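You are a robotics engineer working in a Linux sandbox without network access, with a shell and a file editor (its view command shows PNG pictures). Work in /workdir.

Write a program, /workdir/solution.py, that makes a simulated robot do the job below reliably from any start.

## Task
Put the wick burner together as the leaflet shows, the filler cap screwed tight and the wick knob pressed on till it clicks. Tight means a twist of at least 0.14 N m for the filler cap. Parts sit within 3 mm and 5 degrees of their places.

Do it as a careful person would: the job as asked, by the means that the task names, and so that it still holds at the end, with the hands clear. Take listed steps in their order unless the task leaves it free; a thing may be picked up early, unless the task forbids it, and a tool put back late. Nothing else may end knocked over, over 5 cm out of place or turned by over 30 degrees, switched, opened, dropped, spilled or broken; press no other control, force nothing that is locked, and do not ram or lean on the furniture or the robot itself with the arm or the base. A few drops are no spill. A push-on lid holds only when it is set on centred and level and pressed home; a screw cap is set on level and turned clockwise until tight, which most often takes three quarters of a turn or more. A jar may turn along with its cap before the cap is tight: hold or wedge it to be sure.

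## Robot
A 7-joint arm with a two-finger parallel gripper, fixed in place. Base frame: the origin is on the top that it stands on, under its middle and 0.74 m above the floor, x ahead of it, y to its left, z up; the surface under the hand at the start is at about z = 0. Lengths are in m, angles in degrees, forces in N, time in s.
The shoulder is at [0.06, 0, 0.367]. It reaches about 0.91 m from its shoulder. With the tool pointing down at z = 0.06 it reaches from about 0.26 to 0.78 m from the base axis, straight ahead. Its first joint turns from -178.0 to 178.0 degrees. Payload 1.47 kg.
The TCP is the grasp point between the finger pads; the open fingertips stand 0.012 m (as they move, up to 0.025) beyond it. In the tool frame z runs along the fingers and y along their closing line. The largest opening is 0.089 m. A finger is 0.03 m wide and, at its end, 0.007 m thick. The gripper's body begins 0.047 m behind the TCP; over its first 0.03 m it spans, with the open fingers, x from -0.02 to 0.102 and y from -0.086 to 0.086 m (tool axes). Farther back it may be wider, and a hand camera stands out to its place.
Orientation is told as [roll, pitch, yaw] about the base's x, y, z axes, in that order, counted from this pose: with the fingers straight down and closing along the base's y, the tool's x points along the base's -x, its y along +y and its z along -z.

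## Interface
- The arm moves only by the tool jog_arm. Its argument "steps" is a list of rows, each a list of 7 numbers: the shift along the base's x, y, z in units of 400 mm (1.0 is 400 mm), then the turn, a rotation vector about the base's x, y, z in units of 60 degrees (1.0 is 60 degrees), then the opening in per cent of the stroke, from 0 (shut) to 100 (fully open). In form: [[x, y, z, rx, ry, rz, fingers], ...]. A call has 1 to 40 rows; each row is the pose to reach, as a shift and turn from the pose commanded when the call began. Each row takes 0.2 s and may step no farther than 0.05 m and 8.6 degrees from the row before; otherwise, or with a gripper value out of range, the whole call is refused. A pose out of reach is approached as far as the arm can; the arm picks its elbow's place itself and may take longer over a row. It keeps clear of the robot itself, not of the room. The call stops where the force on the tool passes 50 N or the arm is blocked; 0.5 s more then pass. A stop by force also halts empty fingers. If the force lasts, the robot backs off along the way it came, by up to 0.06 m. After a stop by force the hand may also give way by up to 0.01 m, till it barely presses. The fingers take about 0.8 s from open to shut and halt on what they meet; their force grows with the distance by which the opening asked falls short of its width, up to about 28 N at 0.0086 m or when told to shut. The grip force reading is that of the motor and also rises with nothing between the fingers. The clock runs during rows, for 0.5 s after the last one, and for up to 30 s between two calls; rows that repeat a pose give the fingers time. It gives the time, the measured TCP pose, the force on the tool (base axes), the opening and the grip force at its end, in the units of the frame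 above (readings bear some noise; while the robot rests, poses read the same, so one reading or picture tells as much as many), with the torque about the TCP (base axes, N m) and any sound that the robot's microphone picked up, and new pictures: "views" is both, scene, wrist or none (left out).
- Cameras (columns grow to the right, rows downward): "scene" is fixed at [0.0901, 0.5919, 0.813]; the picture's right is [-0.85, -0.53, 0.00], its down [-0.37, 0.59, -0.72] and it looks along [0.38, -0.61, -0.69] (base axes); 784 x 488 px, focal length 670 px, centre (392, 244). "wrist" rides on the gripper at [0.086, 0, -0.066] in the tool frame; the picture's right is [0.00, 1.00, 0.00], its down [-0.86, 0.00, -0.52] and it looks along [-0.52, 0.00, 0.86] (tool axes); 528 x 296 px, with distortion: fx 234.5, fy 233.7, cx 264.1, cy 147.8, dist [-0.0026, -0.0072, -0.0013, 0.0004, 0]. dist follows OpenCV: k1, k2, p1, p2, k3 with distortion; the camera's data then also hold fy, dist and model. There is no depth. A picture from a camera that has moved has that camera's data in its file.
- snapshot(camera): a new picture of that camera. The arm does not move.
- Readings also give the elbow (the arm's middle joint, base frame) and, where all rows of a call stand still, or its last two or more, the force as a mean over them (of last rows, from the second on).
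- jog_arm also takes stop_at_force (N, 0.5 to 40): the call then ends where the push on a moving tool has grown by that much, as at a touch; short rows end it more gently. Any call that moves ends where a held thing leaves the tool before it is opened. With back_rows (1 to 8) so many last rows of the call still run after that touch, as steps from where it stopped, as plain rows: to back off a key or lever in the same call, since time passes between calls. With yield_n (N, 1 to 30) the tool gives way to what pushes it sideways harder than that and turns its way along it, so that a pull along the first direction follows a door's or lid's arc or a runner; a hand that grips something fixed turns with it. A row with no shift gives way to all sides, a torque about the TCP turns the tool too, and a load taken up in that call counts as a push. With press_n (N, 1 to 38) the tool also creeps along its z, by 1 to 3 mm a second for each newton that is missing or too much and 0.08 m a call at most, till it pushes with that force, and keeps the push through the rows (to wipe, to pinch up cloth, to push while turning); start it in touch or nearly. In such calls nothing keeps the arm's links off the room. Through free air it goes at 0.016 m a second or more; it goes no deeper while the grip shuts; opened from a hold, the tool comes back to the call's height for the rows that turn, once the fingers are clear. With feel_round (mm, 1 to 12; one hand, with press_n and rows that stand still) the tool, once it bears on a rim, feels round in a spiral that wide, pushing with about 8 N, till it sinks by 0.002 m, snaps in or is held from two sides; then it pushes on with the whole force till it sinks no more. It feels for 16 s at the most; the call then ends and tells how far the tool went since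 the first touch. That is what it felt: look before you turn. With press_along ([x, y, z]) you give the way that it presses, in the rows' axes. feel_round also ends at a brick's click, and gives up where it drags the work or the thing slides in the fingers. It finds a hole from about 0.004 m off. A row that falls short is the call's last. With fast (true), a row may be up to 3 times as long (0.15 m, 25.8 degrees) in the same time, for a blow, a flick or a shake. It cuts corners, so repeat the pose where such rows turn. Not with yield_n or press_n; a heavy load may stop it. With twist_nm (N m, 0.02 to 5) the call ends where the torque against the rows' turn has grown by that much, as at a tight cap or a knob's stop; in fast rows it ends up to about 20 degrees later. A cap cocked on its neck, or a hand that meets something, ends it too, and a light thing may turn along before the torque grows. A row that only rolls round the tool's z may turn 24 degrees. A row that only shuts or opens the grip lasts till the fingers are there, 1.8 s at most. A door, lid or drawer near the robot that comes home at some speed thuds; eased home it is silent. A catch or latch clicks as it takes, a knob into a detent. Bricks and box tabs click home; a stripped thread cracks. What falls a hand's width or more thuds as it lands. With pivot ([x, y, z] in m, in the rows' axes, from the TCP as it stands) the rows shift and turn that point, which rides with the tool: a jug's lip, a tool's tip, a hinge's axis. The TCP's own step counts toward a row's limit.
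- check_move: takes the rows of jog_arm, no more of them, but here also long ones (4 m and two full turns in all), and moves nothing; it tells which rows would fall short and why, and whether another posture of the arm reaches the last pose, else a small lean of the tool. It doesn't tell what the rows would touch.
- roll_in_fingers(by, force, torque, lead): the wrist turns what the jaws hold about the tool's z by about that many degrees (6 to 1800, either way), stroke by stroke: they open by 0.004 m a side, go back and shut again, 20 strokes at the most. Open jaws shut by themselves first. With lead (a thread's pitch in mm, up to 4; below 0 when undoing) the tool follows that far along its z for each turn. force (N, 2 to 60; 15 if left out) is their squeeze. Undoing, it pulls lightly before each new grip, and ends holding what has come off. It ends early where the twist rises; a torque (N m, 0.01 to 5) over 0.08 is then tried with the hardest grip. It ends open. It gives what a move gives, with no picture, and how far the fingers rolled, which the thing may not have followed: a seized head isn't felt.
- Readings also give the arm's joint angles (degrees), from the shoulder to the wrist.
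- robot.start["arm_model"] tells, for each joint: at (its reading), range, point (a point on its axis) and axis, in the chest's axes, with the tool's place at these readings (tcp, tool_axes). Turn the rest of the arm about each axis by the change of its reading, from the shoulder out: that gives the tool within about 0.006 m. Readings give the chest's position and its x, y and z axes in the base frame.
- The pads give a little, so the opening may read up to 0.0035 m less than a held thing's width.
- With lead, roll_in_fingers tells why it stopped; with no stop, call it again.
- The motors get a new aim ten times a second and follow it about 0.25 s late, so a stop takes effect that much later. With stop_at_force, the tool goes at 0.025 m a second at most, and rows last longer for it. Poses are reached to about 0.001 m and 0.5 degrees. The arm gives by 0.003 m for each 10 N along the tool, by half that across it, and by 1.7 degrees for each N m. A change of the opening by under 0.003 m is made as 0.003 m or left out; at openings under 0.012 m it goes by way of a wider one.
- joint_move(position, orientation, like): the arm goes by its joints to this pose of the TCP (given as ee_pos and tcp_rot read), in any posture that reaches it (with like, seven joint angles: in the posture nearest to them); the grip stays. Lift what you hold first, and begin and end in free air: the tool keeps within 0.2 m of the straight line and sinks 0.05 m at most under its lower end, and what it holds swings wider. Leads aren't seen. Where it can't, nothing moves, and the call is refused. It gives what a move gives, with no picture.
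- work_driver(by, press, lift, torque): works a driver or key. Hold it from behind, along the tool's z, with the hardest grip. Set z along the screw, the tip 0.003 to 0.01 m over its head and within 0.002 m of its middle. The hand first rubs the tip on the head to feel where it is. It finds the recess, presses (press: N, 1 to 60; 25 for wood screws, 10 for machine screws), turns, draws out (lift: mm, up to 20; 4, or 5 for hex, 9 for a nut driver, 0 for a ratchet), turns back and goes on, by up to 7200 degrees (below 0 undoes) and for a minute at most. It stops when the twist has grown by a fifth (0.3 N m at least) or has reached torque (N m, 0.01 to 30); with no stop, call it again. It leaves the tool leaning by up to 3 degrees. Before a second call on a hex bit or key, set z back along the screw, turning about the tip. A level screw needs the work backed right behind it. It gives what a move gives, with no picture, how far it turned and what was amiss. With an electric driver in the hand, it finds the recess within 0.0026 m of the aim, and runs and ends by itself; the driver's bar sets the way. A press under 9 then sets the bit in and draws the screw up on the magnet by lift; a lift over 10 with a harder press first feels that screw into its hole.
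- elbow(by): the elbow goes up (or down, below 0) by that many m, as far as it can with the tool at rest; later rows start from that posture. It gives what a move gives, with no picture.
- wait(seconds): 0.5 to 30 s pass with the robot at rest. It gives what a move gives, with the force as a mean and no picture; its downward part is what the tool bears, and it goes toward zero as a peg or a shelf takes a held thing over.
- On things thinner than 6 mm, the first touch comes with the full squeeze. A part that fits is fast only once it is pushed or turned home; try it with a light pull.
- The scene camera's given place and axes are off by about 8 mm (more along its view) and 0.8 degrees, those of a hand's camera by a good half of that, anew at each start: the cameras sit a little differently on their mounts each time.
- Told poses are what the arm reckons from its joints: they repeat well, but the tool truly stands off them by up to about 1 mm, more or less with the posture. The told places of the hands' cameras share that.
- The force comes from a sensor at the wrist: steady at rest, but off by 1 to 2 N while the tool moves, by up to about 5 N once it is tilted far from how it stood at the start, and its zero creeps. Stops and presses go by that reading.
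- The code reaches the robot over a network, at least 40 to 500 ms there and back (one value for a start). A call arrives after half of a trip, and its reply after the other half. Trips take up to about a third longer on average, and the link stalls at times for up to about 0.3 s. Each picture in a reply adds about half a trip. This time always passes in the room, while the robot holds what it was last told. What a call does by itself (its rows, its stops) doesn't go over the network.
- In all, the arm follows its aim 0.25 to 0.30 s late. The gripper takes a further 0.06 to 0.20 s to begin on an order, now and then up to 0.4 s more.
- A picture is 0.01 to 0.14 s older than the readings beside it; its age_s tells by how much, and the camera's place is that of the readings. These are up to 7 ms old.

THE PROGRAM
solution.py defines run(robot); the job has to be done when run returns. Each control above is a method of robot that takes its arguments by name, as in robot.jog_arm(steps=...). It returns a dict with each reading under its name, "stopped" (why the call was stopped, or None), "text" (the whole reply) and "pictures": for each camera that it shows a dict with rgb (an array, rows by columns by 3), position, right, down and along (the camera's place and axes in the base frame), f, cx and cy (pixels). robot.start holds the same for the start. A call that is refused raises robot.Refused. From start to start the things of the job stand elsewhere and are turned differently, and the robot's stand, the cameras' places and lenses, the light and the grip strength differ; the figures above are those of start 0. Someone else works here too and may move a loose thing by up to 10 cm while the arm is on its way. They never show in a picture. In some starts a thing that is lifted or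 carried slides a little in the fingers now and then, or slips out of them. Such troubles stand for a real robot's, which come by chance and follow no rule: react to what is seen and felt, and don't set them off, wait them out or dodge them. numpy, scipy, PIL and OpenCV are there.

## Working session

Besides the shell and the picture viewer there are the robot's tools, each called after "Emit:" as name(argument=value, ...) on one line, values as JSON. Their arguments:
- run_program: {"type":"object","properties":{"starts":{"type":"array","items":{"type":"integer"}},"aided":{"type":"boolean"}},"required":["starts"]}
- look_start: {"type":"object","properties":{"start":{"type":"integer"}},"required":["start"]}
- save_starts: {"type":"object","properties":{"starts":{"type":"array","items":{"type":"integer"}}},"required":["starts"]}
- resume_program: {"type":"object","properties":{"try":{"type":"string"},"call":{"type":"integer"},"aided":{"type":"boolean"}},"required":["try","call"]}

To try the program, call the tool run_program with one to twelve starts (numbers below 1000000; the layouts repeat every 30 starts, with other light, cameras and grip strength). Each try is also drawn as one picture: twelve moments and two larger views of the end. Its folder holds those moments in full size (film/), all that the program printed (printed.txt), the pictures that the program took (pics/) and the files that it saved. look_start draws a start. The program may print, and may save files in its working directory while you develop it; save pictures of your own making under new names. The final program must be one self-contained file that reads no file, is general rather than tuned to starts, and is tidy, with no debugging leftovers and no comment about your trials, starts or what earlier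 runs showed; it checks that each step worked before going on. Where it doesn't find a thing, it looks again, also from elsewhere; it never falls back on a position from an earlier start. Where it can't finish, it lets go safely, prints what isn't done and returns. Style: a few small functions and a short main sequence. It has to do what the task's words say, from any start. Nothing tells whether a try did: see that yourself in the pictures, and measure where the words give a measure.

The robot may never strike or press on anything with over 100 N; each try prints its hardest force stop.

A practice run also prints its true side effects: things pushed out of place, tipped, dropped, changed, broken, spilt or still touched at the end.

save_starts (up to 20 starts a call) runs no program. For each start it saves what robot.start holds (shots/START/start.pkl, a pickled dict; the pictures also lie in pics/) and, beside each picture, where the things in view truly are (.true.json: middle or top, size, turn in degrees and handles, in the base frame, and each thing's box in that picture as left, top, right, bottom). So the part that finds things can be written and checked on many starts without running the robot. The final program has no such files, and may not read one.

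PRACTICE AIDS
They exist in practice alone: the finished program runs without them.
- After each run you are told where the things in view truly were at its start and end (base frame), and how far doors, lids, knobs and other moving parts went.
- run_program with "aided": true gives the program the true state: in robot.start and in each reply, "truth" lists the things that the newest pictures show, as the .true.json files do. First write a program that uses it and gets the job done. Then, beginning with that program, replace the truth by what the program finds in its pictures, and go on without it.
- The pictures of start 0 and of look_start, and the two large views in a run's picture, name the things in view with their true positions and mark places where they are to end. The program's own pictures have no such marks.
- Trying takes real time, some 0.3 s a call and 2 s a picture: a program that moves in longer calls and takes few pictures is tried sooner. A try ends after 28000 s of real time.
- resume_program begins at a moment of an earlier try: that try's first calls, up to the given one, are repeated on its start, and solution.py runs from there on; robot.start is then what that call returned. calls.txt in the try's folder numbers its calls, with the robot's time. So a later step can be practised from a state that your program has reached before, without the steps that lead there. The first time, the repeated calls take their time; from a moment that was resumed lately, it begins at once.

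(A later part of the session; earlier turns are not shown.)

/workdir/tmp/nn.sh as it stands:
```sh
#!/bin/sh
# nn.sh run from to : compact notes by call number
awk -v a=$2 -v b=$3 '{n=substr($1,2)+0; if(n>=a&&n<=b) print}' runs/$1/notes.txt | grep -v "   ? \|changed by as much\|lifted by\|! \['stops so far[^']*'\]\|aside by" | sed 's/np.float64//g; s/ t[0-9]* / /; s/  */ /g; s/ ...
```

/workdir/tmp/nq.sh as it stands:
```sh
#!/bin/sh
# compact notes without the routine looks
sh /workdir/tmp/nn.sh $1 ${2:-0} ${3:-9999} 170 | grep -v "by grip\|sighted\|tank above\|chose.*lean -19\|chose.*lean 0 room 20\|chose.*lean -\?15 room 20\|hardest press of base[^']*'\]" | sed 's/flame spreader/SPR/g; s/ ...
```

Emit:
run_program(starts=[180,181,182,183,184,185,186,187,188,189,190,191], aided=true)

```text
start 180: the program ran to its end; ended at 1235 s after 625 calls; force stops 0; side effects: none; picture: runs/044_start180/film.png
truly, at the start (base frame, m): stove tank middle [0.501, -0.11, 0.086], turned 171.0 degrees; stove wick middle [0.367, 0.105, 0.025], turned -174.0 degrees; stove wick middle [0.331, 0.101, 0.025], turned -174.0 degrees; stove wick middle [0.295, 0.097, 0.025], turned -174.0 degrees; stove wick middle [0.371, 0.069, 0.025], turned -174.0 degrees; stove wick middle [0.335, 0.065, 0.025], turned -174.0 degrees; stove wick middle [0.299, 0.061, 0.025], turned -174.0 degrees; narrow burner sleeve middle [0.647, 0.085, 0.036], turned -175.0 degrees; flame spreader middle [0.733, 0.088, 0.012], turned -157.0 degrees; wide burner sleeve middle [0.687, -0.095, 0.039], turned -179.0 degrees; wind shield middle [0.258, -0.111, 0.049], turned 175.0 degrees; pan support middle [0.851, -0.244, 0.013], turned 164.0 degrees; filler cap middle [0.822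, 0.021, 0.009], turned -162.0 degrees; wick knob middle [0.205, 0.031, 0.011], turned -149.0 degrees; wick holder middle [0.333, 0.083, 0.011], turned -174.0 degrees
truly, at the end (base frame, m): stove tank middle [0.5, -0.11, 0.086], turned 170.0 degrees; stove wick middle [0.522, -0.084, 0.081], turned -55.0 degrees; stove wick middle [0.533, -0.115, 0.081], turned 176.0 degrees; stove wick middle [0.512, -0.141, 0.081], turned 166.0 degrees; stove wick middle [0.489, -0.079, 0.081], turned 146.0 degrees; narrow burner sleeve middle [0.5, -0.11, 0.094], turned 127.0 degrees; flame spreader middle [0.501, -0.11, 0.135], turned -178.0 degrees; wide burner sleeve middle [0.501, -0.11, 0.097], turned 150.0 degrees; wind shield middle [0.5, -0.109, 0.101], turned 172.0 degrees; pan support middle [0.5, -0.117, 0.173], turned 170.0 degrees; wick knob middle [0.514, -0.025, 0.069], turned -139.0 degrees; wick holder middle [0.333, 0.083, 0.011], turned -174.0 degrees; leaflet middle [0.359, -0.372, 0.133], turned 173.0 degrees

start 181: the program ran to its end; ended at 1039 s after 589 calls; force stops 0; side effects: none; picture: runs/044_start181/film.png
truly, at the start (base frame, m): stove tank middle [0.513, -0.093, 0.086], turned 179.0 degrees; stove wick middle [0.327, 0.056, 0.025], turned -176.0 degrees; stove wick middle [0.291, 0.054, 0.025], turned -176.0 degrees; stove wick middle [0.256, 0.051, 0.025], turned -176.0 degrees; stove wick middle [0.33, 0.021, 0.025], turned -176.0 degrees; stove wick middle [0.294, 0.018, 0.025], turned -176.0 degrees; stove wick middle [0.258, 0.015, 0.025], turned -176.0 degrees; narrow burner sleeve middle [0.571, 0.087, 0.036], turned -163.0 degrees; flame spreader middle [0.705, 0.091, 0.012], turned -155.0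 degrees; wide burner sleeve middle [0.681, -0.085, 0.039], turned -179.0 degrees; wind shield middle [0.285, -0.168, 0.049], turned 179.0 degrees; pan support middle [0.857, -0.179, 0.013], turned 151.0 degrees; filler cap middle [0.731, 0.002, 0.009], turned -176.0 degrees; wick knob middle [0.233, -0.064, 0.011], turned -158.0 degrees; wick holder middle [0.293, 0.036, 0.011], turned -176.0 degrees; leaflet middle [0.464, -0.418, 0.133], turned 179.0 degrees
truly, at the end (base frame, m): stove tank middle [0.512, -0.092, 0.086], turned 178.0 degrees; stove wick middle [0.529, -0.064, 0.081], turned -38.0 degrees; stove wick middle [0.545, -0.093, 0.081], turned 23.0 degrees; stove wick middle [0.528, -0.121, 0.081], turned 173.0 degrees; stove wick middle [0.495, -0.12, 0.081], turned 123.0 degrees; stove wick middle [0.479, -0.091, 0.081], turned 174.0 degrees; narrow burner sleeve middle [0.512, -0.092, 0.094], turned 157.0 degrees; flame spreader middle [0.512, -0.092, 0.135], turned -175.0 degrees; wide burner sleeve middle [0.512, -0.092, 0.097], turned 162.0 degrees; wind shield middle [0.513, -0.091, 0.101], turned -61.0 degrees; pan support middle [0.512, -0.098, 0.173], turned 178.0 degrees; filler cap middle [0.436, -0.133, 0.062], turned 162.0 degrees; wick knob middle [0.515, -0.006, 0.069], turned 92.0 degrees; leaflet middle [0.464, -0.418, 0.133], turned 179.0 degrees; wick holder middle [0.293, 0.036, 0.011], turned -175.0 degrees

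start 182: the program ran to its end; ended at 1138 s after 634 calls; force stops 0; side effects: none; picture: runs/044_start182/film.png
truly, at the start (base frame, m): stove tank middle [0.494, -0.067, 0.086], turned -179.0 degrees; stove wick middle [0.332, 0.104, 0.025], turned -174.0 degrees; stove wick middle [0.296, 0.1, 0.025], turned -174.0 degrees; stove wick middle [0.26, 0.097, 0.025], turned -174.0 degrees; stove wick middle [0.335, 0.068, 0.025], turned -174.0 degrees; stove wick middle [0.3, 0.064, 0.025], turned -174.0 degrees; stove wick middle [0.264, 0.061, 0.025], turned -174.0 degrees; narrow burner sleeve middle [0.688, -0.011, 0.036], turned -160.0 degrees; flame spreader middle [0.745, 0.086, 0.012], turned -161.0 degrees; wide burner sleeve middle [0.669, -0.136, 0.039], turned 175.0 degrees; wind shield middle [0.305, -0.114, 0.049], turned -177.0 degrees; pan support middle [0.854, -0.159, 0.013], turned -152.0 degrees; filler cap middle [0.856, 0.023, 0.009], turned -178.0 degrees; wick knob middle [0.208, -0.084, 0.011], turned -171.0 degrees; wick holder middle [0.298, 0.082, 0.011], turned -174.0 degrees
truly, at the end (base frame, m): stove tank middle [0.494, -0.067, 0.086], turned -179.0 degrees; stove wick middle [0.51, -0.038, 0.081], turned -154.0 degrees; stove wick middle [0.527, -0.067, 0.081], turned 17.0 degrees; stove wick middle [0.51, -0.095, 0.081], turned 177.0 degrees; stove wick middle [0.478, -0.096, 0.081], turned 126.0 degrees; narrow burner sleeve middle [0.494, -0.067, 0.094], turned 167.0 degrees; flame spreader middle [0.494, -0.066, 0.135], turned 178.0 degrees; wide burner sleeve middle [0.494, -0.066, 0.097], turned -175.0 degrees; wind shield middle [0.495, -0.067, 0.101], turned 175.0 degrees; pan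 support middle [0.494, -0.074, 0.173], turned -179.0 degrees; filler cap middle [0.42, -0.111, 0.062], turned 157.0 degrees; wick knob middle [0.493, 0.019, 0.069], turned -14.0 degrees; leaflet middle [0.485, -0.395, 0.133], turned 170.0 degrees; wick holder middle [0.297, 0.082, 0.011], turned -174.0 degrees

start 183: the program ran to its end; ended at 1286 s after 635 calls; force stops 0; side effects: none; picture: runs/044_start183/film.png
truly, at the start (base frame, m): stove tank middle [0.5, -0.033, 0.086], turned 170.0 degrees; stove wick middle [0.331, 0.045, 0.025], turned 173.0 degrees; stove wick middle [0.295, 0.049, 0.025], turned 173.0 degrees; stove wick middle [0.259, 0.054, 0.025], turned 173.0 degrees; stove wick middle [0.326, 0.009, 0.025], turned 173.0 degrees; stove wick middle [0.29, 0.014, 0.025], turned 173.0 degrees; stove wick middle [0.255, 0.018, 0.025], turned 173.0 degrees; narrow burner sleeve middle [0.665, 0.089, 0.036], turned -177.0 degrees; flame spreader middle [0.757, 0.093, 0.012], turned -167.0 degrees; wide burner sleeve middle [0.702, -0.126, 0.039], turned 167.0 degrees; wind shield middle [0.275, -0.198, 0.049], turned -143.0 degrees; pan support middle [0.863, -0.169, 0.013], turned -173.0 degrees; filler cap middle [0.773, -0.034, 0.009], turned -161.0 degrees; wick knob middle [0.197, 0.072, 0.011], turned -144.0 degrees; wick holder middle [0.293, 0.031, 0.011], turned 173.0 degrees
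truly, at the end (base frame, m): stove tank middle [0.499, -0.032, 0.086], turned 169.0 degrees; stove wick middle [0.521, -0.007, 0.081], turned -166.0 degrees; stove wick middle [0.51, -0.063, 0.081], turned 162.0 degrees; stove wick middle [0.489, -0.001, 0.081], turned -169.0 degrees; narrow burner sleeve middle [0.5, -0.032, 0.094], turned 132.0 degrees; flame spreader middle [0.5, -0.032, 0.135], turned -177.0 degrees; wide burner sleeve middle [0.5, -0.032, 0.097], turned 176.0 degrees; wind shield middle [0.499, -0.032, 0.101], turned -174.0 degrees; pan support middle [0.499, -0.038, 0.173], turned 169.0 degrees; wick knob middle [0.515, 0.052, 0.069], turned -48.0 degrees; wick holder middle [0.293, 0.032, 0.011], turned 172.0 degrees
filler cap: the filler cap has slipped away

start 184: the program ran to its end; ended at 1226 s after 593 calls; force stops 0; side effects: none; picture: runs/044_start184/film.png
truly, at the start (base frame, m): stove tank middle [0.505, -0.038, 0.086], turned 180.0 degrees; stove wick middle [0.349, 0.008, 0.025], turned 173.0 degrees; stove wick middle [0.314, 0.013, 0.025], turned 173.0 degrees; stove wick middle [0.278, 0.017, 0.025], turned 173.0 degrees; stove wick middle [0.345, -0.027, 0.025], turned 173.0 degrees; stove wick middle [0.309, -0.023, 0.025], turned 173.0 degrees; stove wick middle [0.274, -0.019, 0.025], turned 173.0 degrees; narrow burner sleeve middle [0.683, 0.031, 0.036], turned 154.0 degrees; flame spreader middle [0.782, 0.087, 0.012], turned -145.0 degrees; wide burner sleeve middle [0.685, -0.114, 0.039], turned -175.0 degrees; wind shield middle [0.297, -0.169, 0.049], turned 177.0 degrees; pan support middle [0.867, -0.173, 0.013], turned -143.0 degrees; filler cap middle [0.803, 0.002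, 0.009], turned -144.0 degrees; wick knob middle [0.197, 0.038, 0.011], turned 175.0 degrees; leaflet middle [0.339, -0.357, 0.133], turned -177.0 degrees; wick holder middle [0.312, -0.005, 0.011], turned 173.0 degrees
truly, at the end (base frame, m): stove tank middle [0.496, -0.131, 0.086], turned 180.0 degrees; stove wick middle [0.513, -0.103, 0.081], turned -48.0 degrees; stove wick middle [0.529, -0.131, 0.081], turned 21.0 degrees; stove wick middle [0.513, -0.16, 0.081], turned -180.0 degrees; stove wick middle [0.479, -0.16, 0.081], turned 133.0 degrees; stove wick middle [0.464, -0.131, 0.081], turned 164.0 degrees; narrow burner sleeve middle [0.496, -0.131, 0.094], turned 124.0 degrees; flame spreader middle [0.497, -0.131, 0.135], turned -175.0 degrees; wide burner sleeve middle [0.497, -0.131, 0.097], turned -174.0 degrees; wind shield middle [0.496, -0.13, 0.101], turned -53.0 degrees; pan support middle [0.496, -0.137, 0.173], turned 180.0 degrees; filler cap middle [0.421, -0.173, 0.062], turned 53.0 degrees; wick knob middle [0.496, -0.045, 0.069], turned 126.0 degrees; leaflet middle [0.339, -0.357, 0.133], turned -177.0 degrees; wick holder middle [0.312, -0.006, 0.011], turned 173.0 degrees

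start 185: the program ran to its end; ended at 1107 s after 635 calls; force stops 0; side effects: none; picture: runs/044_start185/film.png
truly, at the start (base frame, m): stove tank middle [0.506, -0.112, 0.086], turned -172.0 degrees; stove wick middle [0.312, 0.037, 0.025], turned -162.0 degrees; stove wick middle [0.278, 0.026, 0.025], turned -162.0 degrees; stove wick middle [0.244, 0.015, 0.025], turned -162.0 degrees; stove wick middle [0.323, 0.002, 0.025], turned -162.0 degrees; stove wick middle [0.289, -0.009, 0.025], turned -162.0 degrees; stove wick middle [0.255, -0.019, 0.025], turned -162.0 degrees; narrow burner sleeve middle [0.578, 0.081, 0.036], turned 140.0 degrees; flame spreader middle [0.742, 0.038, 0.012], turned -180.0 degrees; wide burner sleeve middle [0.716, -0.166, 0.039], turned 178.0 degrees; wind shield middle [0.272, -0.199, 0.049], turned -176.0 degrees; pan support middle [0.877, -0.135, 0.013], turned -178.0 degrees; filler cap middle [0.81, 0.07, 0.009], turned -173.0 degrees; wick knob middle [0.155, -0.123, 0.011], turned 169.0 degrees; wick holder middle [0.283, 0.009, 0.011], turned -162.0 degrees
truly, at the end (base frame, m): stove tank middle [0.506, -0.112, 0.086], turned -172.0 degrees; stove wick middle [0.518, -0.082, 0.081], turned 47.0 degrees; stove wick middle [0.539, -0.108, 0.081], turned 107.0 degrees; stove wick middle [0.527, -0.138, 0.081], turned -153.0 degrees; stove wick middle [0.486, -0.087, 0.081], turned -176.0 degrees; narrow burner sleeve middle [0.506, -0.113, 0.094], turned 108.0 degrees; flame spreader middle [0.507, -0.113, 0.135], turned 160.0 degrees; wide burner sleeve middle [0.506, -0.112, 0.097], turned 178.0 degrees; wind shield middle [0.507, -0.113, 0.101], turned 123.0 degrees;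 pan support middle [0.508, -0.119, 0.173], turned -172.0 degrees; wick knob middle [0.494, -0.027, 0.069], turned 90.0 degrees; wick holder middle [0.283, 0.008, 0.011], turned -162.0 degrees
narrow sleeve: the grip missed

start 186: the program ran to its end; ended at 1299 s after 692 calls; force stops 0; side effects: none; picture: runs/044_start186/film.png
truly, at the start (base frame, m): stove tank middle [0.287, -0.402, 0.086], turned 135.0 degrees; stove wick middle [0.259, -0.197, 0.025], turned 133.0 degrees; stove wick middle [0.234, -0.171, 0.025], turned 133.0 degrees; stove wick middle [0.209, -0.145, 0.025], turned 133.0 degrees; stove wick middle [0.233, -0.222, 0.025], turned 133.0 degrees; stove wick middle [0.208, -0.196, 0.025], turned 133.0 degrees; stove wick middle [0.183, -0.17, 0.025], turned 133.0 degrees; narrow burner sleeve middle [0.497, -0.372, 0.036], turned 168.0 degrees; flame spreader middle [0.515, -0.565, 0.012], turned 136.0 degrees; wide burner sleeve middle [0.382, -0.56, 0.039], turned 129.0 degrees; wind shield middle [0.131, -0.283, 0.049], turned 123.0 degrees; pan support middle [0.448, -0.738, 0.013], turned 124.0 degrees; filler cap middle [0.606, -0.618, 0.009], turned 102.0 degrees; wick knob middle [0.101, -0.157, 0.011], turned 146.0 degrees; wick holder middle [0.221, -0.183, 0.011], turned 133.0 degrees; leaflet middle [0.031, -0.51, 0.133], turned 140.0 degrees
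truly, at the end (base frame, m): stove tank middle [0.286, -0.402, 0.086], turned 135.0 degrees; stove wick middle [0.295, -0.371, 0.081], turned 127.0 degrees; stove wick middle [0.278, -0.434, 0.081], turned 27.0 degrees; stove wick middle [0.309, -0.426, 0.081], turned 8.0 degrees; stove wick middle [0.318, -0.394, 0.081], turned 87.0 degrees; narrow burner sleeve middle [0.287, -0.403, 0.094], turned 139.0 degrees; flame spreader middle [0.287, -0.404, 0.135], turned 125.0 degrees; wide burner sleeve middle [0.286, -0.403, 0.097], turned 129.0 degrees; wind shield middle [0.286, -0.403, 0.101], turned 69.0 degrees; pan support middle [0.282, -0.407, 0.173], turned 135.0 degrees; wick knob middle [0.348, -0.342, 0.069], turned -173.0 degrees; wick holder middle [0.221, -0.184, 0.011], turned 133.0 degrees; leaflet middle [0.031, -0.51, 0.133], turned 140.0 degrees
wick knob: the wind shield has slipped away

start 187: the program ran to its end; ended at 1402 s after 657 calls; force stops 0; side effects: none; picture: runs/044_start187/film.png
truly, at the start (base frame, m): stove tank middle [0.507, -0.041, 0.086], turned -172.0 degrees; stove wick middle [0.33, 0.038, 0.025], turned -170.0 degrees; stove wick middle [0.294, 0.032, 0.025], turned -170.0 degrees; stove wick middle [0.259, 0.026, 0.025], turned -170.0 degrees; stove wick middle [0.336, 0.002, 0.025], turned -170.0 degrees; stove wick middle [0.3, -0.004, 0.025], turned -170.0 degrees; stove wick middle [0.265, -0.01, 0.025], turned -170.0 degrees; narrow burner sleeve middle [0.701, 0.009, 0.036], turned -175.0 degrees; flame spreader middle [0.708, 0.084, 0.012], turned -175.0 degrees; wide burner sleeve middle [0.697, -0.1, 0.039], turned -173.0 degrees; wind shield middle [0.286, -0.158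, 0.049], turned -173.0 degrees; pan support middle [0.864, -0.231, 0.013], turned -165.0 degrees; filler cap middle [0.841, -0.091, 0.009], turned -141.0 degrees; wick knob middle [0.179, -0.107, 0.011], turned 158.0 degrees; leaflet middle [0.362, -0.375, 0.133], turned 173.0 degrees; wick holder middle [0.297, 0.014, 0.011], turned -170.0 degrees
truly, at the end (base frame, m): stove tank middle [0.507, -0.041, 0.086], turned -172.0 degrees; stove wick middle [0.475, -0.045, 0.081], turned 167.0 degrees; stove wick middle [0.495, -0.072, 0.081], turned -73.0 degrees; stove wick middle [0.528, -0.067, 0.081], turned -163.0 degrees; stove wick middle [0.54, -0.036, 0.081], turned 25.0 degrees; stove wick middle [0.52, -0.01, 0.081], turned 60.0 degrees; narrow burner sleeve middle [0.507, -0.041, 0.094], turned 165.0 degrees; flame spreader middle [0.508, -0.04, 0.135], turned 175.0 degrees; wide burner sleeve middle [0.508, -0.04, 0.097], turned 178.0 degrees; wind shield middle [0.507, -0.04, 0.101], turned 127.0 degrees; pan support middle [0.509, -0.047, 0.173], turned -172.0 degrees; filler cap middle [0.439, -0.093, 0.062], turned 104.0 degrees; wick knob middle [0.496, 0.044, 0.069], turned 79.0 degrees; wick holder middle [0.297, 0.014, 0.011], turned -171.0 degrees; leaflet middle [0.362, -0.375, 0.133], turned 173.0 degrees
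pan support: it is out of reach

start 188: the program ran to its end; ended at 1316 s after 651 calls; force stops 0; side effects: none; picture: runs/044_start188/film.png
truly, at the start (base frame, m): stove tank middle [0.51, -0.084, 0.086], turned 179.0 degrees; stove wick middle [0.336, -0.004, 0.025], turned 148.0 degrees; stove wick middle [0.306, 0.016, 0.025], turned 148.0 degrees; stove wick middle [0.276, 0.035, 0.025], turned 148.0 degrees; stove wick middle [0.317, -0.034, 0.025], turned 148.0 degrees; stove wick middle [0.287, -0.015, 0.025], turned 148.0 degrees; stove wick middle [0.256, 0.005, 0.025], turned 148.0 degrees; narrow burner sleeve middle [0.67, 0.063, 0.036], turned 171.0 degrees; flame spreader middle [0.751, 0.065, 0.012], turned 168.0 degrees; wide burner sleeve middle [0.684, -0.089, 0.039], turned 179.0 degrees; wind shield middle [0.303, -0.154, 0.049], turned 179.0 degrees; pan support middle [0.836, -0.211, 0.013], turned 172.0 degrees; filler cap middle [0.848, 0.068, 0.009], turned 161.0 degrees; wick knob middle [0.151, -0.092, 0.011], turned 170.0 degrees; leaflet middle [0.352, -0.377, 0.133], turned -166.0 degrees; wick holder middle [0.296, 0.0, 0.011], turned 148.0 degrees
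truly, at the end (base frame, m): stove tank middle [0.509, -0.084, 0.086], turned 178.0 degrees; stove wick middle [0.494, -0.055, 0.081], turned 176.0 degrees; stove wick middle [0.525, -0.113, 0.081], turned 55.0 degrees; stove wick middle [0.542, -0.085, 0.081], turned 9.0 degrees; stove wick middle [0.526, -0.056, 0.081], turned 5.0 degrees; narrow burner sleeve middle [0.51, -0.083, 0.094], turned 132.0 degrees; flame spreader middle [0.51, -0.084, 0.135], turned 148.0 degrees; wide burner sleeve middle [0.509, -0.084, 0.097], turned 159.0 degrees; wind shield middle [0.51, -0.084, 0.101], turned 108.0 degrees; pan support middle [0.51, -0.09, 0.173], turned 178.0 degrees; wick knob middle [0.512, 0.002, 0.069], turned -80.0 degrees; wick holder middle [0.296, 0.001, 0.011], turned 147.0 degrees
filler cap: the grip missed

start 189: the program ran to its end; ended at 1172 s after 715 calls; force stops 0; side effects: none; picture: runs/044_start189/film.png
truly, at the start (base frame, m): stove tank middle [0.496, -0.108, 0.086], turned 174.0 degrees; stove wick middle [0.339, 0.014, 0.025], turned 174.0 degrees; stove wick middle [0.303, 0.017, 0.025], turned 174.0 degrees; stove wick middle [0.267, 0.021, 0.025], turned 174.0 degrees; stove wick middle [0.335, -0.022, 0.025], turned 174.0 degrees; stove wick middle [0.299, -0.019, 0.025], turned 174.0 degrees; stove wick middle [0.263, -0.015, 0.025], turned 174.0 degrees; narrow burner sleeve middle [0.546, 0.075, 0.036], turned -148.0 degrees; flame spreader middle [0.644, 0.1, 0.012], turned -174.0 degrees; wide burner sleeve middle [0.678, -0.098, 0.039], turned 177.0 degrees; wind shield middle [0.267, -0.157, 0.049], turned 170.0 degrees; pan support middle [0.837, -0.227, 0.013], turned 171.0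 degrees; filler cap middle [0.755, 0.113, 0.009], turned -175.0 degrees; wick knob middle [0.153, -0.032, 0.011], turned -176.0 degrees; wick holder middle [0.301, -0.001, 0.011], turned 174.0 degrees
truly, at the end (base frame, m): stove tank middle [0.495, -0.108, 0.086], turned 173.0 degrees; stove wick middle [0.482, -0.078, 0.081], turned 159.0 degrees; stove wick middle [0.509, -0.139, 0.081], turned -180.0 degrees; stove wick middle [0.529, -0.112, 0.081], turned 9.0 degrees; stove wick middle [0.515, -0.082, 0.081], turned -8.0 degrees; narrow burner sleeve middle [0.496, -0.109, 0.094], turned 168.0 degrees; flame spreader middle [0.496, -0.108, 0.135], turned 153.0 degrees; wide burner sleeve middle [0.496, -0.108, 0.097], turned 175.0 degrees; wind shield middle [0.495, -0.108, 0.101], turned -173.0 degrees; pan support middle [0.495, -0.115, 0.173], turned 173.0 degrees; wick knob middle [0.505, -0.023, 0.069], turned -156.0 degrees; wick holder middle [0.3, 0.0, 0.011], turned 174.0 degrees; leaflet middle [0.361, -0.38, 0.133], turned 173.0 degrees
wick knob: the grip missed

start 190: the program ran to its end; ended at 1132 s after 626 calls; force stops 0; side effects: none; picture: runs/044_start190/film.png
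truly, at the start (base frame, m): stove tank middle [0.493, -0.059, 0.086], turned 175.0 degrees; stove wick middle [0.31, 0.078, 0.025], turned -157.0 degrees; stove wick middle [0.277, 0.063, 0.025], turned -157.0 degrees; stove wick middle [0.244, 0.049, 0.025], turned -157.0 degrees; stove wick middle [0.325, 0.045, 0.025], turned -157.0 degrees; stove wick middle [0.292, 0.03, 0.025], turned -157.0 degrees; stove wick middle [0.259, 0.016, 0.025], turned -157.0 degrees; narrow burner sleeve middle [0.67, 0.086, 0.036], turned 170.0 degrees; flame spreader middle [0.771, 0.009, 0.012], turned 154.0 degrees; wide burner sleeve middle [0.679, -0.109, 0.039], turned 168.0 degrees; wind shield middle [0.295, -0.157, 0.049], turned -173.0 degrees; pan support middle [0.862, -0.163, 0.013], turned -178.0 degrees; filler cap middle [0.889, 0.027, 0.009], turned -179.0 degrees; wick knob middle [0.157, -0.081, 0.011], turned 177.0 degrees; leaflet middle [0.344, -0.352, 0.133], turned 178.0 degrees
truly, at the end (base frame, m): stove tank middle [0.493, -0.059, 0.086], turned 175.0 degrees; stove wick middle [0.512, -0.032, 0.081], turned -141.0 degrees; stove wick middle [0.526, -0.061, 0.081], turned 40.0 degrees; stove wick middle [0.507, -0.089, 0.081], turned -171.0 degrees; stove wick middle [0.479, -0.029, 0.081], turned 179.0 degrees; narrow burner sleeve middle [0.494, -0.059, 0.094], turned 130.0 degrees; flame spreader middle [0.494, -0.059, 0.135], turned -57.0 degrees; wide burner sleeve middle [0.494, -0.059, 0.097], turned 148.0 degrees; wind shield middle [0.494, -0.058, 0.101], turned -63.0 degrees; pan support middle [0.492, -0.065, 0.173], turned 175.0 degrees; wick knob middle [0.5, 0.027, 0.069], turned -14.0 degrees; wick holder middle [0.285, 0.047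, 0.011], turned -157.0 degrees
flame spreader: the grip missed

start 191: the program ran to its end; ended at 1154 s after 601 calls; force stops 0; side effects: none; picture: runs/044_start191/film.png
truly, at the start (base frame, m): stove tank middle [0.507, -0.087, 0.086], turned 178.0 degrees; stove wick middle [0.345, 0.074, 0.025], turned 175.0 degrees; stove wick middle [0.31, 0.077, 0.025], turned 175.0 degrees; stove wick middle [0.274, 0.081, 0.025], turned 175.0 degrees; stove wick middle [0.342, 0.038, 0.025], turned 175.0 degrees; stove wick middle [0.306, 0.042, 0.025], turned 175.0 degrees; stove wick middle [0.27, 0.045, 0.025], turned 175.0 degrees; narrow burner sleeve middle [0.567, 0.072, 0.036], turned -157.0 degrees; flame spreader middle [0.767, 0.054, 0.012], turned 169.0 degrees; wide burner sleeve middle [0.686, -0.152, 0.039], turned 175.0 degrees; wind shield middle [0.298, -0.197, 0.049], turned 178.0 degrees; pan support middle [0.884, -0.139, 0.013], turned -168.0 degrees; filler cap middle [0.845, 0.104, 0.009], turned 179.0 degrees; wick knob middle [0.266, -0.048, 0.011], turned -149.0 degrees; wick holder middle [0.308, 0.06, 0.011], turned 175.0 degrees
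truly, at the end (base frame, m): stove tank middle [0.507, -0.087, 0.086], turned 177.0 degrees; stove wick middle [0.525, -0.059, 0.081], turned -48.0 degrees; stove wick middle [0.54, -0.088, 0.081], turned 2.0 degrees; stove wick middle [0.522, -0.116, 0.081], turned 163.0 degrees; stove wick middle [0.492, -0.057, 0.081], turned 152.0 degrees; narrow burner sleeve middle [0.507, -0.087, 0.094], turned 163.0 degrees; flame spreader middle [0.507, -0.086, 0.135], turned 149.0 degrees; wide burner sleeve middle [0.507, -0.086, 0.097], turned -176.0 degrees; wind shield middle [0.507, -0.086, 0.101], turned -64.0 degrees; pan support middle [0.507, -0.093, 0.173], turned 177.0 degrees; wick knob middle [0.511, -0.001, 0.069], turned -139.0 degrees; wick holder middle [0.308, 0.06, 0.011], turned 175.0 degrees
filler cap: the grip missed
```

```bash
cd /workdir; python tmp/chk.py 044 2>&1 | cut -c1-130; sh tmp/nq.sh 044_start187 | awk '/===== SUP/{f=1} f' | cut -c1-120 | head -24; grep -h "hardest\|force stop" runs/044_*/notes.txt | grep -o "hardest[^']*" | sort | uniq -c | sort -k1 -n | tail -5
```

```text
180 13 max off 1.3 dz -1..0 tilt 0 twist [0.22] ['1440.0'] ['True'] [] ['cpu 97']
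181 13 max off 1.4 dz -1..0 tilt 0 twist [0.25] ['1020.0'] ['True'] [] ['cpu 103']
182 13 max off 1.2 dz -1..0 tilt 0 twist [0.22] ['1020.0'] ['True'] [] ['cpu 117']
183 13 max off 1.3 dz -1..0 tilt 0 twist [0.21] ['1080.0'] ['True'] [] ['cpu 110']
184 13 max off 1.1 dz -1..0 tilt 0 twist [0.21] ['1140.0'] ['True'] [] ['cpu 104']
185 13 max off 1.4 dz -1..0 tilt 0 twist [0.21] ['1200.0'] ['True'] [] ['cpu 99']
186 13 max off 2.2 dz -1..0 tilt 0 twist [0.22] ['1080.0'] ['True'] [('flame spreader', [2.2, 0.0, 0.0])] ['cpu 120']
187 13 max off 1.4 dz -1..0 tilt 0 twist [0.21] ['1020.0'] ['True'] [] ['cpu 118']
188 13 max off 1.4 dz -1..0 tilt 0 twist [0.24] ['1080.0'] ['True'] [] ['cpu 110']
189 13 max off 1.4 dz -1..0 tilt 0 twist [0.21] ['1040.0'] ['True'] [] ['cpu 109']
190 13 max off 1.4 dz -1..0 tilt 0 twist [0.21] ['1040.0'] ['True'] [] ['cpu 105']
191 13 max off 1.0 dz -1..0 tilt 0 twist [0.21] ['1080.0'] ['True'] [] ['cpu 109']
#601 ===== SUP
#606 SUP above 0.66 [ 0.865 -0.224]  [-0.5 -6.5] tilt 0
#610 TROUBLE SUP it is out of reach
#611 SUP trouble [ 0.865 -0.224]  [-0.5 -6.5] tilt 0
#618 SUP above 0.65 [ 0.864 -0.224]  [-0.5 -7.2] tilt 0
#621 chose #0 of 4 twist -36 lean 24 room 16.0  [ -9. 72. -2. 52. -19. 38. 49.]
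#624 drawn [-0.1523 0.0376 -0.0041] [0.7, -0.3, 1.1]
#629 SUP above 0.60 [ 0.725 -0.171]  [ 2.4 -6.2] tilt 0
#631 chose #0 of 17 twist -15 lean 0 room 18.4  [-27. 55. 12. 71. -12. 55. 20.]
#632 SUP look 0.48 drawback 0 width 26 [ 0.725 -0.171]  [ 2.4 -6.1] tilt 0
#635 gap 0.026 [-0.6, -1.4, 0.9]
#644 chose #0 of 2 twist -41 lean -0 room 18.6  [-34. -10. 22. 133. 4. 57. 37.]
#645 SUP hover by sight [ 0.509 -0.04 0.264]  [ 0.6 -7.4 -0.1] tilt 0
#650 foot above seat -0.2 [-0.2, -0.8, -1.1]
#654 SUP done 0.54 off 0.7 [ 0.508 -0.04 0.16 ]  [ 0.5 -6.7] tilt 0
#657 cpu 118
```

```bash
cd /workdir && awk '/^#60[6-9] |^#61[0-9] |^#62[01] /' runs/044_start187/notes.txt | cut -c1-200; grep -h "^#60[3-9]\|^#61[0-9]" runs/044_start187/moves.txt | cut -c1-190; for r in runs/0{33,42,44}_*; do awk '/===== pan support/{f=1} f&&/drawn/{print prev; exit} f&&/chose/{prev=$0} f&&/   \? /{q++} f&&/TROUBLE/{print "T"}' $r/notes.txt | cut -d' ' -f3-11 | tr '\n' ' '; echo -n "| "; done
```

```text
#606 t1297 pan support above 0.66 [ 0.865 -0.224  0.   ] true-est [-0.5 -6.5  0. ] tilt 0 yaw -165.0 [  0.    0.  105.3] 
#607 t1297    ? row 6, 7, 8, 9 (row 6: joint 7 at its end (1 is at the shoulder); short by 0.002 m and 119.0
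#608 t1297    ? row 6, 7, 8, 9 (row 6: joint 7 at its end (1 is at the shoulder); short by 0.003 m and 117.0
#609 t1297    ? row 6, 7, 8, 9 (row 6: joint 7 at its end (1 is at the shoulder); short by 0.004 m and 114.0
#610 t1297    ? row 6, 7, 8, 9 (row 6: joint 7 at its end (1 is at the shoulder); short by 0.006 m and 111.0
#610 t1297 TROUBLE pan support it is out of reach
#611 t1297 pan support trouble [ 0.865 -0.224  0.   ] true-est [-0.5 -6.5  0. ] tilt 0 yaw -165.0 [  0.    0.  105.3] 
#617 t1316 chose #0 of 5 twist -127 lean -15 room 20.0 posture [50. 58. 64.] [-25.  50.  -4.  56.  17.  66. 122.]
#618 t1316 pan support above 0.65 [ 0.864 -0.224  0.   ] true-est [-0.5 -7.2  0. ] tilt 0 yaw -165.0 [  0.   0. 105.] 
#621 t1324 chose #0 of 4 twist -36 lean 24 room 16.0 posture [87. 33. 43.] [ -9.  72.  -2.  52. -19.  38.  49.]
#604 jog_ t=1294 [0.6895, -0.1142, 0.3087] [-0.2, 0.1, -57.6] F [-0.1, -0.1, -0.5] T [0.02, -0.04, 0.01] gap 0.0108 0.0 J [-19.1, 36.4, 13.5, 69.9, -8.3, 74.8, -128.3]  
#605 jog_ t=1297 [0.736, -0.1331, 0.2653] [-0.1, -15.4, -34.9] F [0.1, -0.1, -0.2] T [0.03, -0.01, 0.01] gap 0.0108 0.1 J [-19.3, 37.1, 13.6, 80.3, -19.3, 50.9, -143.9]  
#612 jog_ t=1302 [0.736, -0.1332, 0.2652] [-0.1, -15.4, -34.9] F [0.1, -0.3, -0.2] T [0.04, -0.03, 0.01] gap 0.018 0.1 J [-19.3, 37.1, 13.6, 80.3, -19.3, 50.9, -143.9]  
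#613 jog_ t=1306 [0.541, -0.0564, 0.3448] [0.1, 0.2, -147.8] F [0.2, -0.5, 0.1] T [0.1, 0.01, 0.0] gap 0.018 0.1 J [-12.5, 2.0, 5.8, 111.7, -0.2, 66.1, -38.8]  
#614 jog_ t=1308 [0.4786, -0.0371, 0.3604] [0.1, 0.0, 175.0] F [0.2, -0.4, 0.5] T [0.07, 0.01, 0.01] gap 0.018 0.0 J [-12.6, -10.7, 7.0, 122.7, 1.3, 67.8, -1.2]  
#616 jog_ t=1314 [0.6689, -0.2423, 0.3051] [-0.3, -0.1, 40.7] F [0.2, -0.4, -0.2] T [0.09, 0.02, 0.0] gap 0.018 0.1 J [-17.5, 39.7, -6.8, 64.5, 4.5, 75.8, 115.5]  
#617 jog_ t=1316 [0.7217, -0.2911, 0.2657] [0.3, -15.1, 24.9] F [0.2, -0.4, -0.2] T [0.06, 0.0, 0.02] gap 0.018 0.0 J [-25.0, 49.9, -4.2, 56.5, 16.9, 65.5, 121.6]  
chose #0 of 3 twist 4 lean 16 room | chose #0 of 5 twist 22 lean 16 room | chose #0 of 4 twist -15 lean 24 room | chose #0 of 4 twist -29 lean 24 room | chose #0 of 5 twist 17 lean 16 room | chose #0 of 4 twist 24 lean 24 room | chose #0 of 4 twist 1 lean 16 room | chose #0 of 3 twist 54 lean 30 room | chose #0 of 4 twist -25 lean 16 room | chose #0 of 5 twist 22 lean 16 room | chose #0 of 4 twist -12 lean 16 room | chose #0 of 3 twist 13 lean 24 room | chose #0 of 4 twist 30 lean 8 room | chose #0 of 6 twist 21 lean 8 room | chose #0 of 3 twist -12 lean 24 room | chose #0 of 4 twist 3 lean 16 room | chose #0 of 4 twist 8 lean 24 room | chose #0 of 5 twist 33 lean 16 room | chose #0 of 3 twist 5 lean 16 room | chose #0 of 5 twist 21 lean 16 room | chose #0 of 5 twist -15 lean 16 room | | chose #0 of 5 twist 17 lean 16 room | chose #0 of 4 twist 24 lean 24 room | chose #0 of 4 twist 1 lean 16 room | chose #0 of 3 twist 55 lean 30 room | chose #0 of 4 twist -25 lean 16 room | chose #0 of 5 twist 22 lean 16 room | chose #0 of 4 twist -13 lean 16 room | chose #0 of 4 twist 13 lean 16 room | chose #0 of 3 twist 7 lean 24 room | T chose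 #0 of 4 twist -36 lean 24 room | chose #0 of 4 twist 8 lean 16 room | chose #0 of 4 twist 9 lean 16 room | chose #0 of 5 twist 15 lean 16 room | chose #0 of 4 twist 26 lean 24 room | 
```

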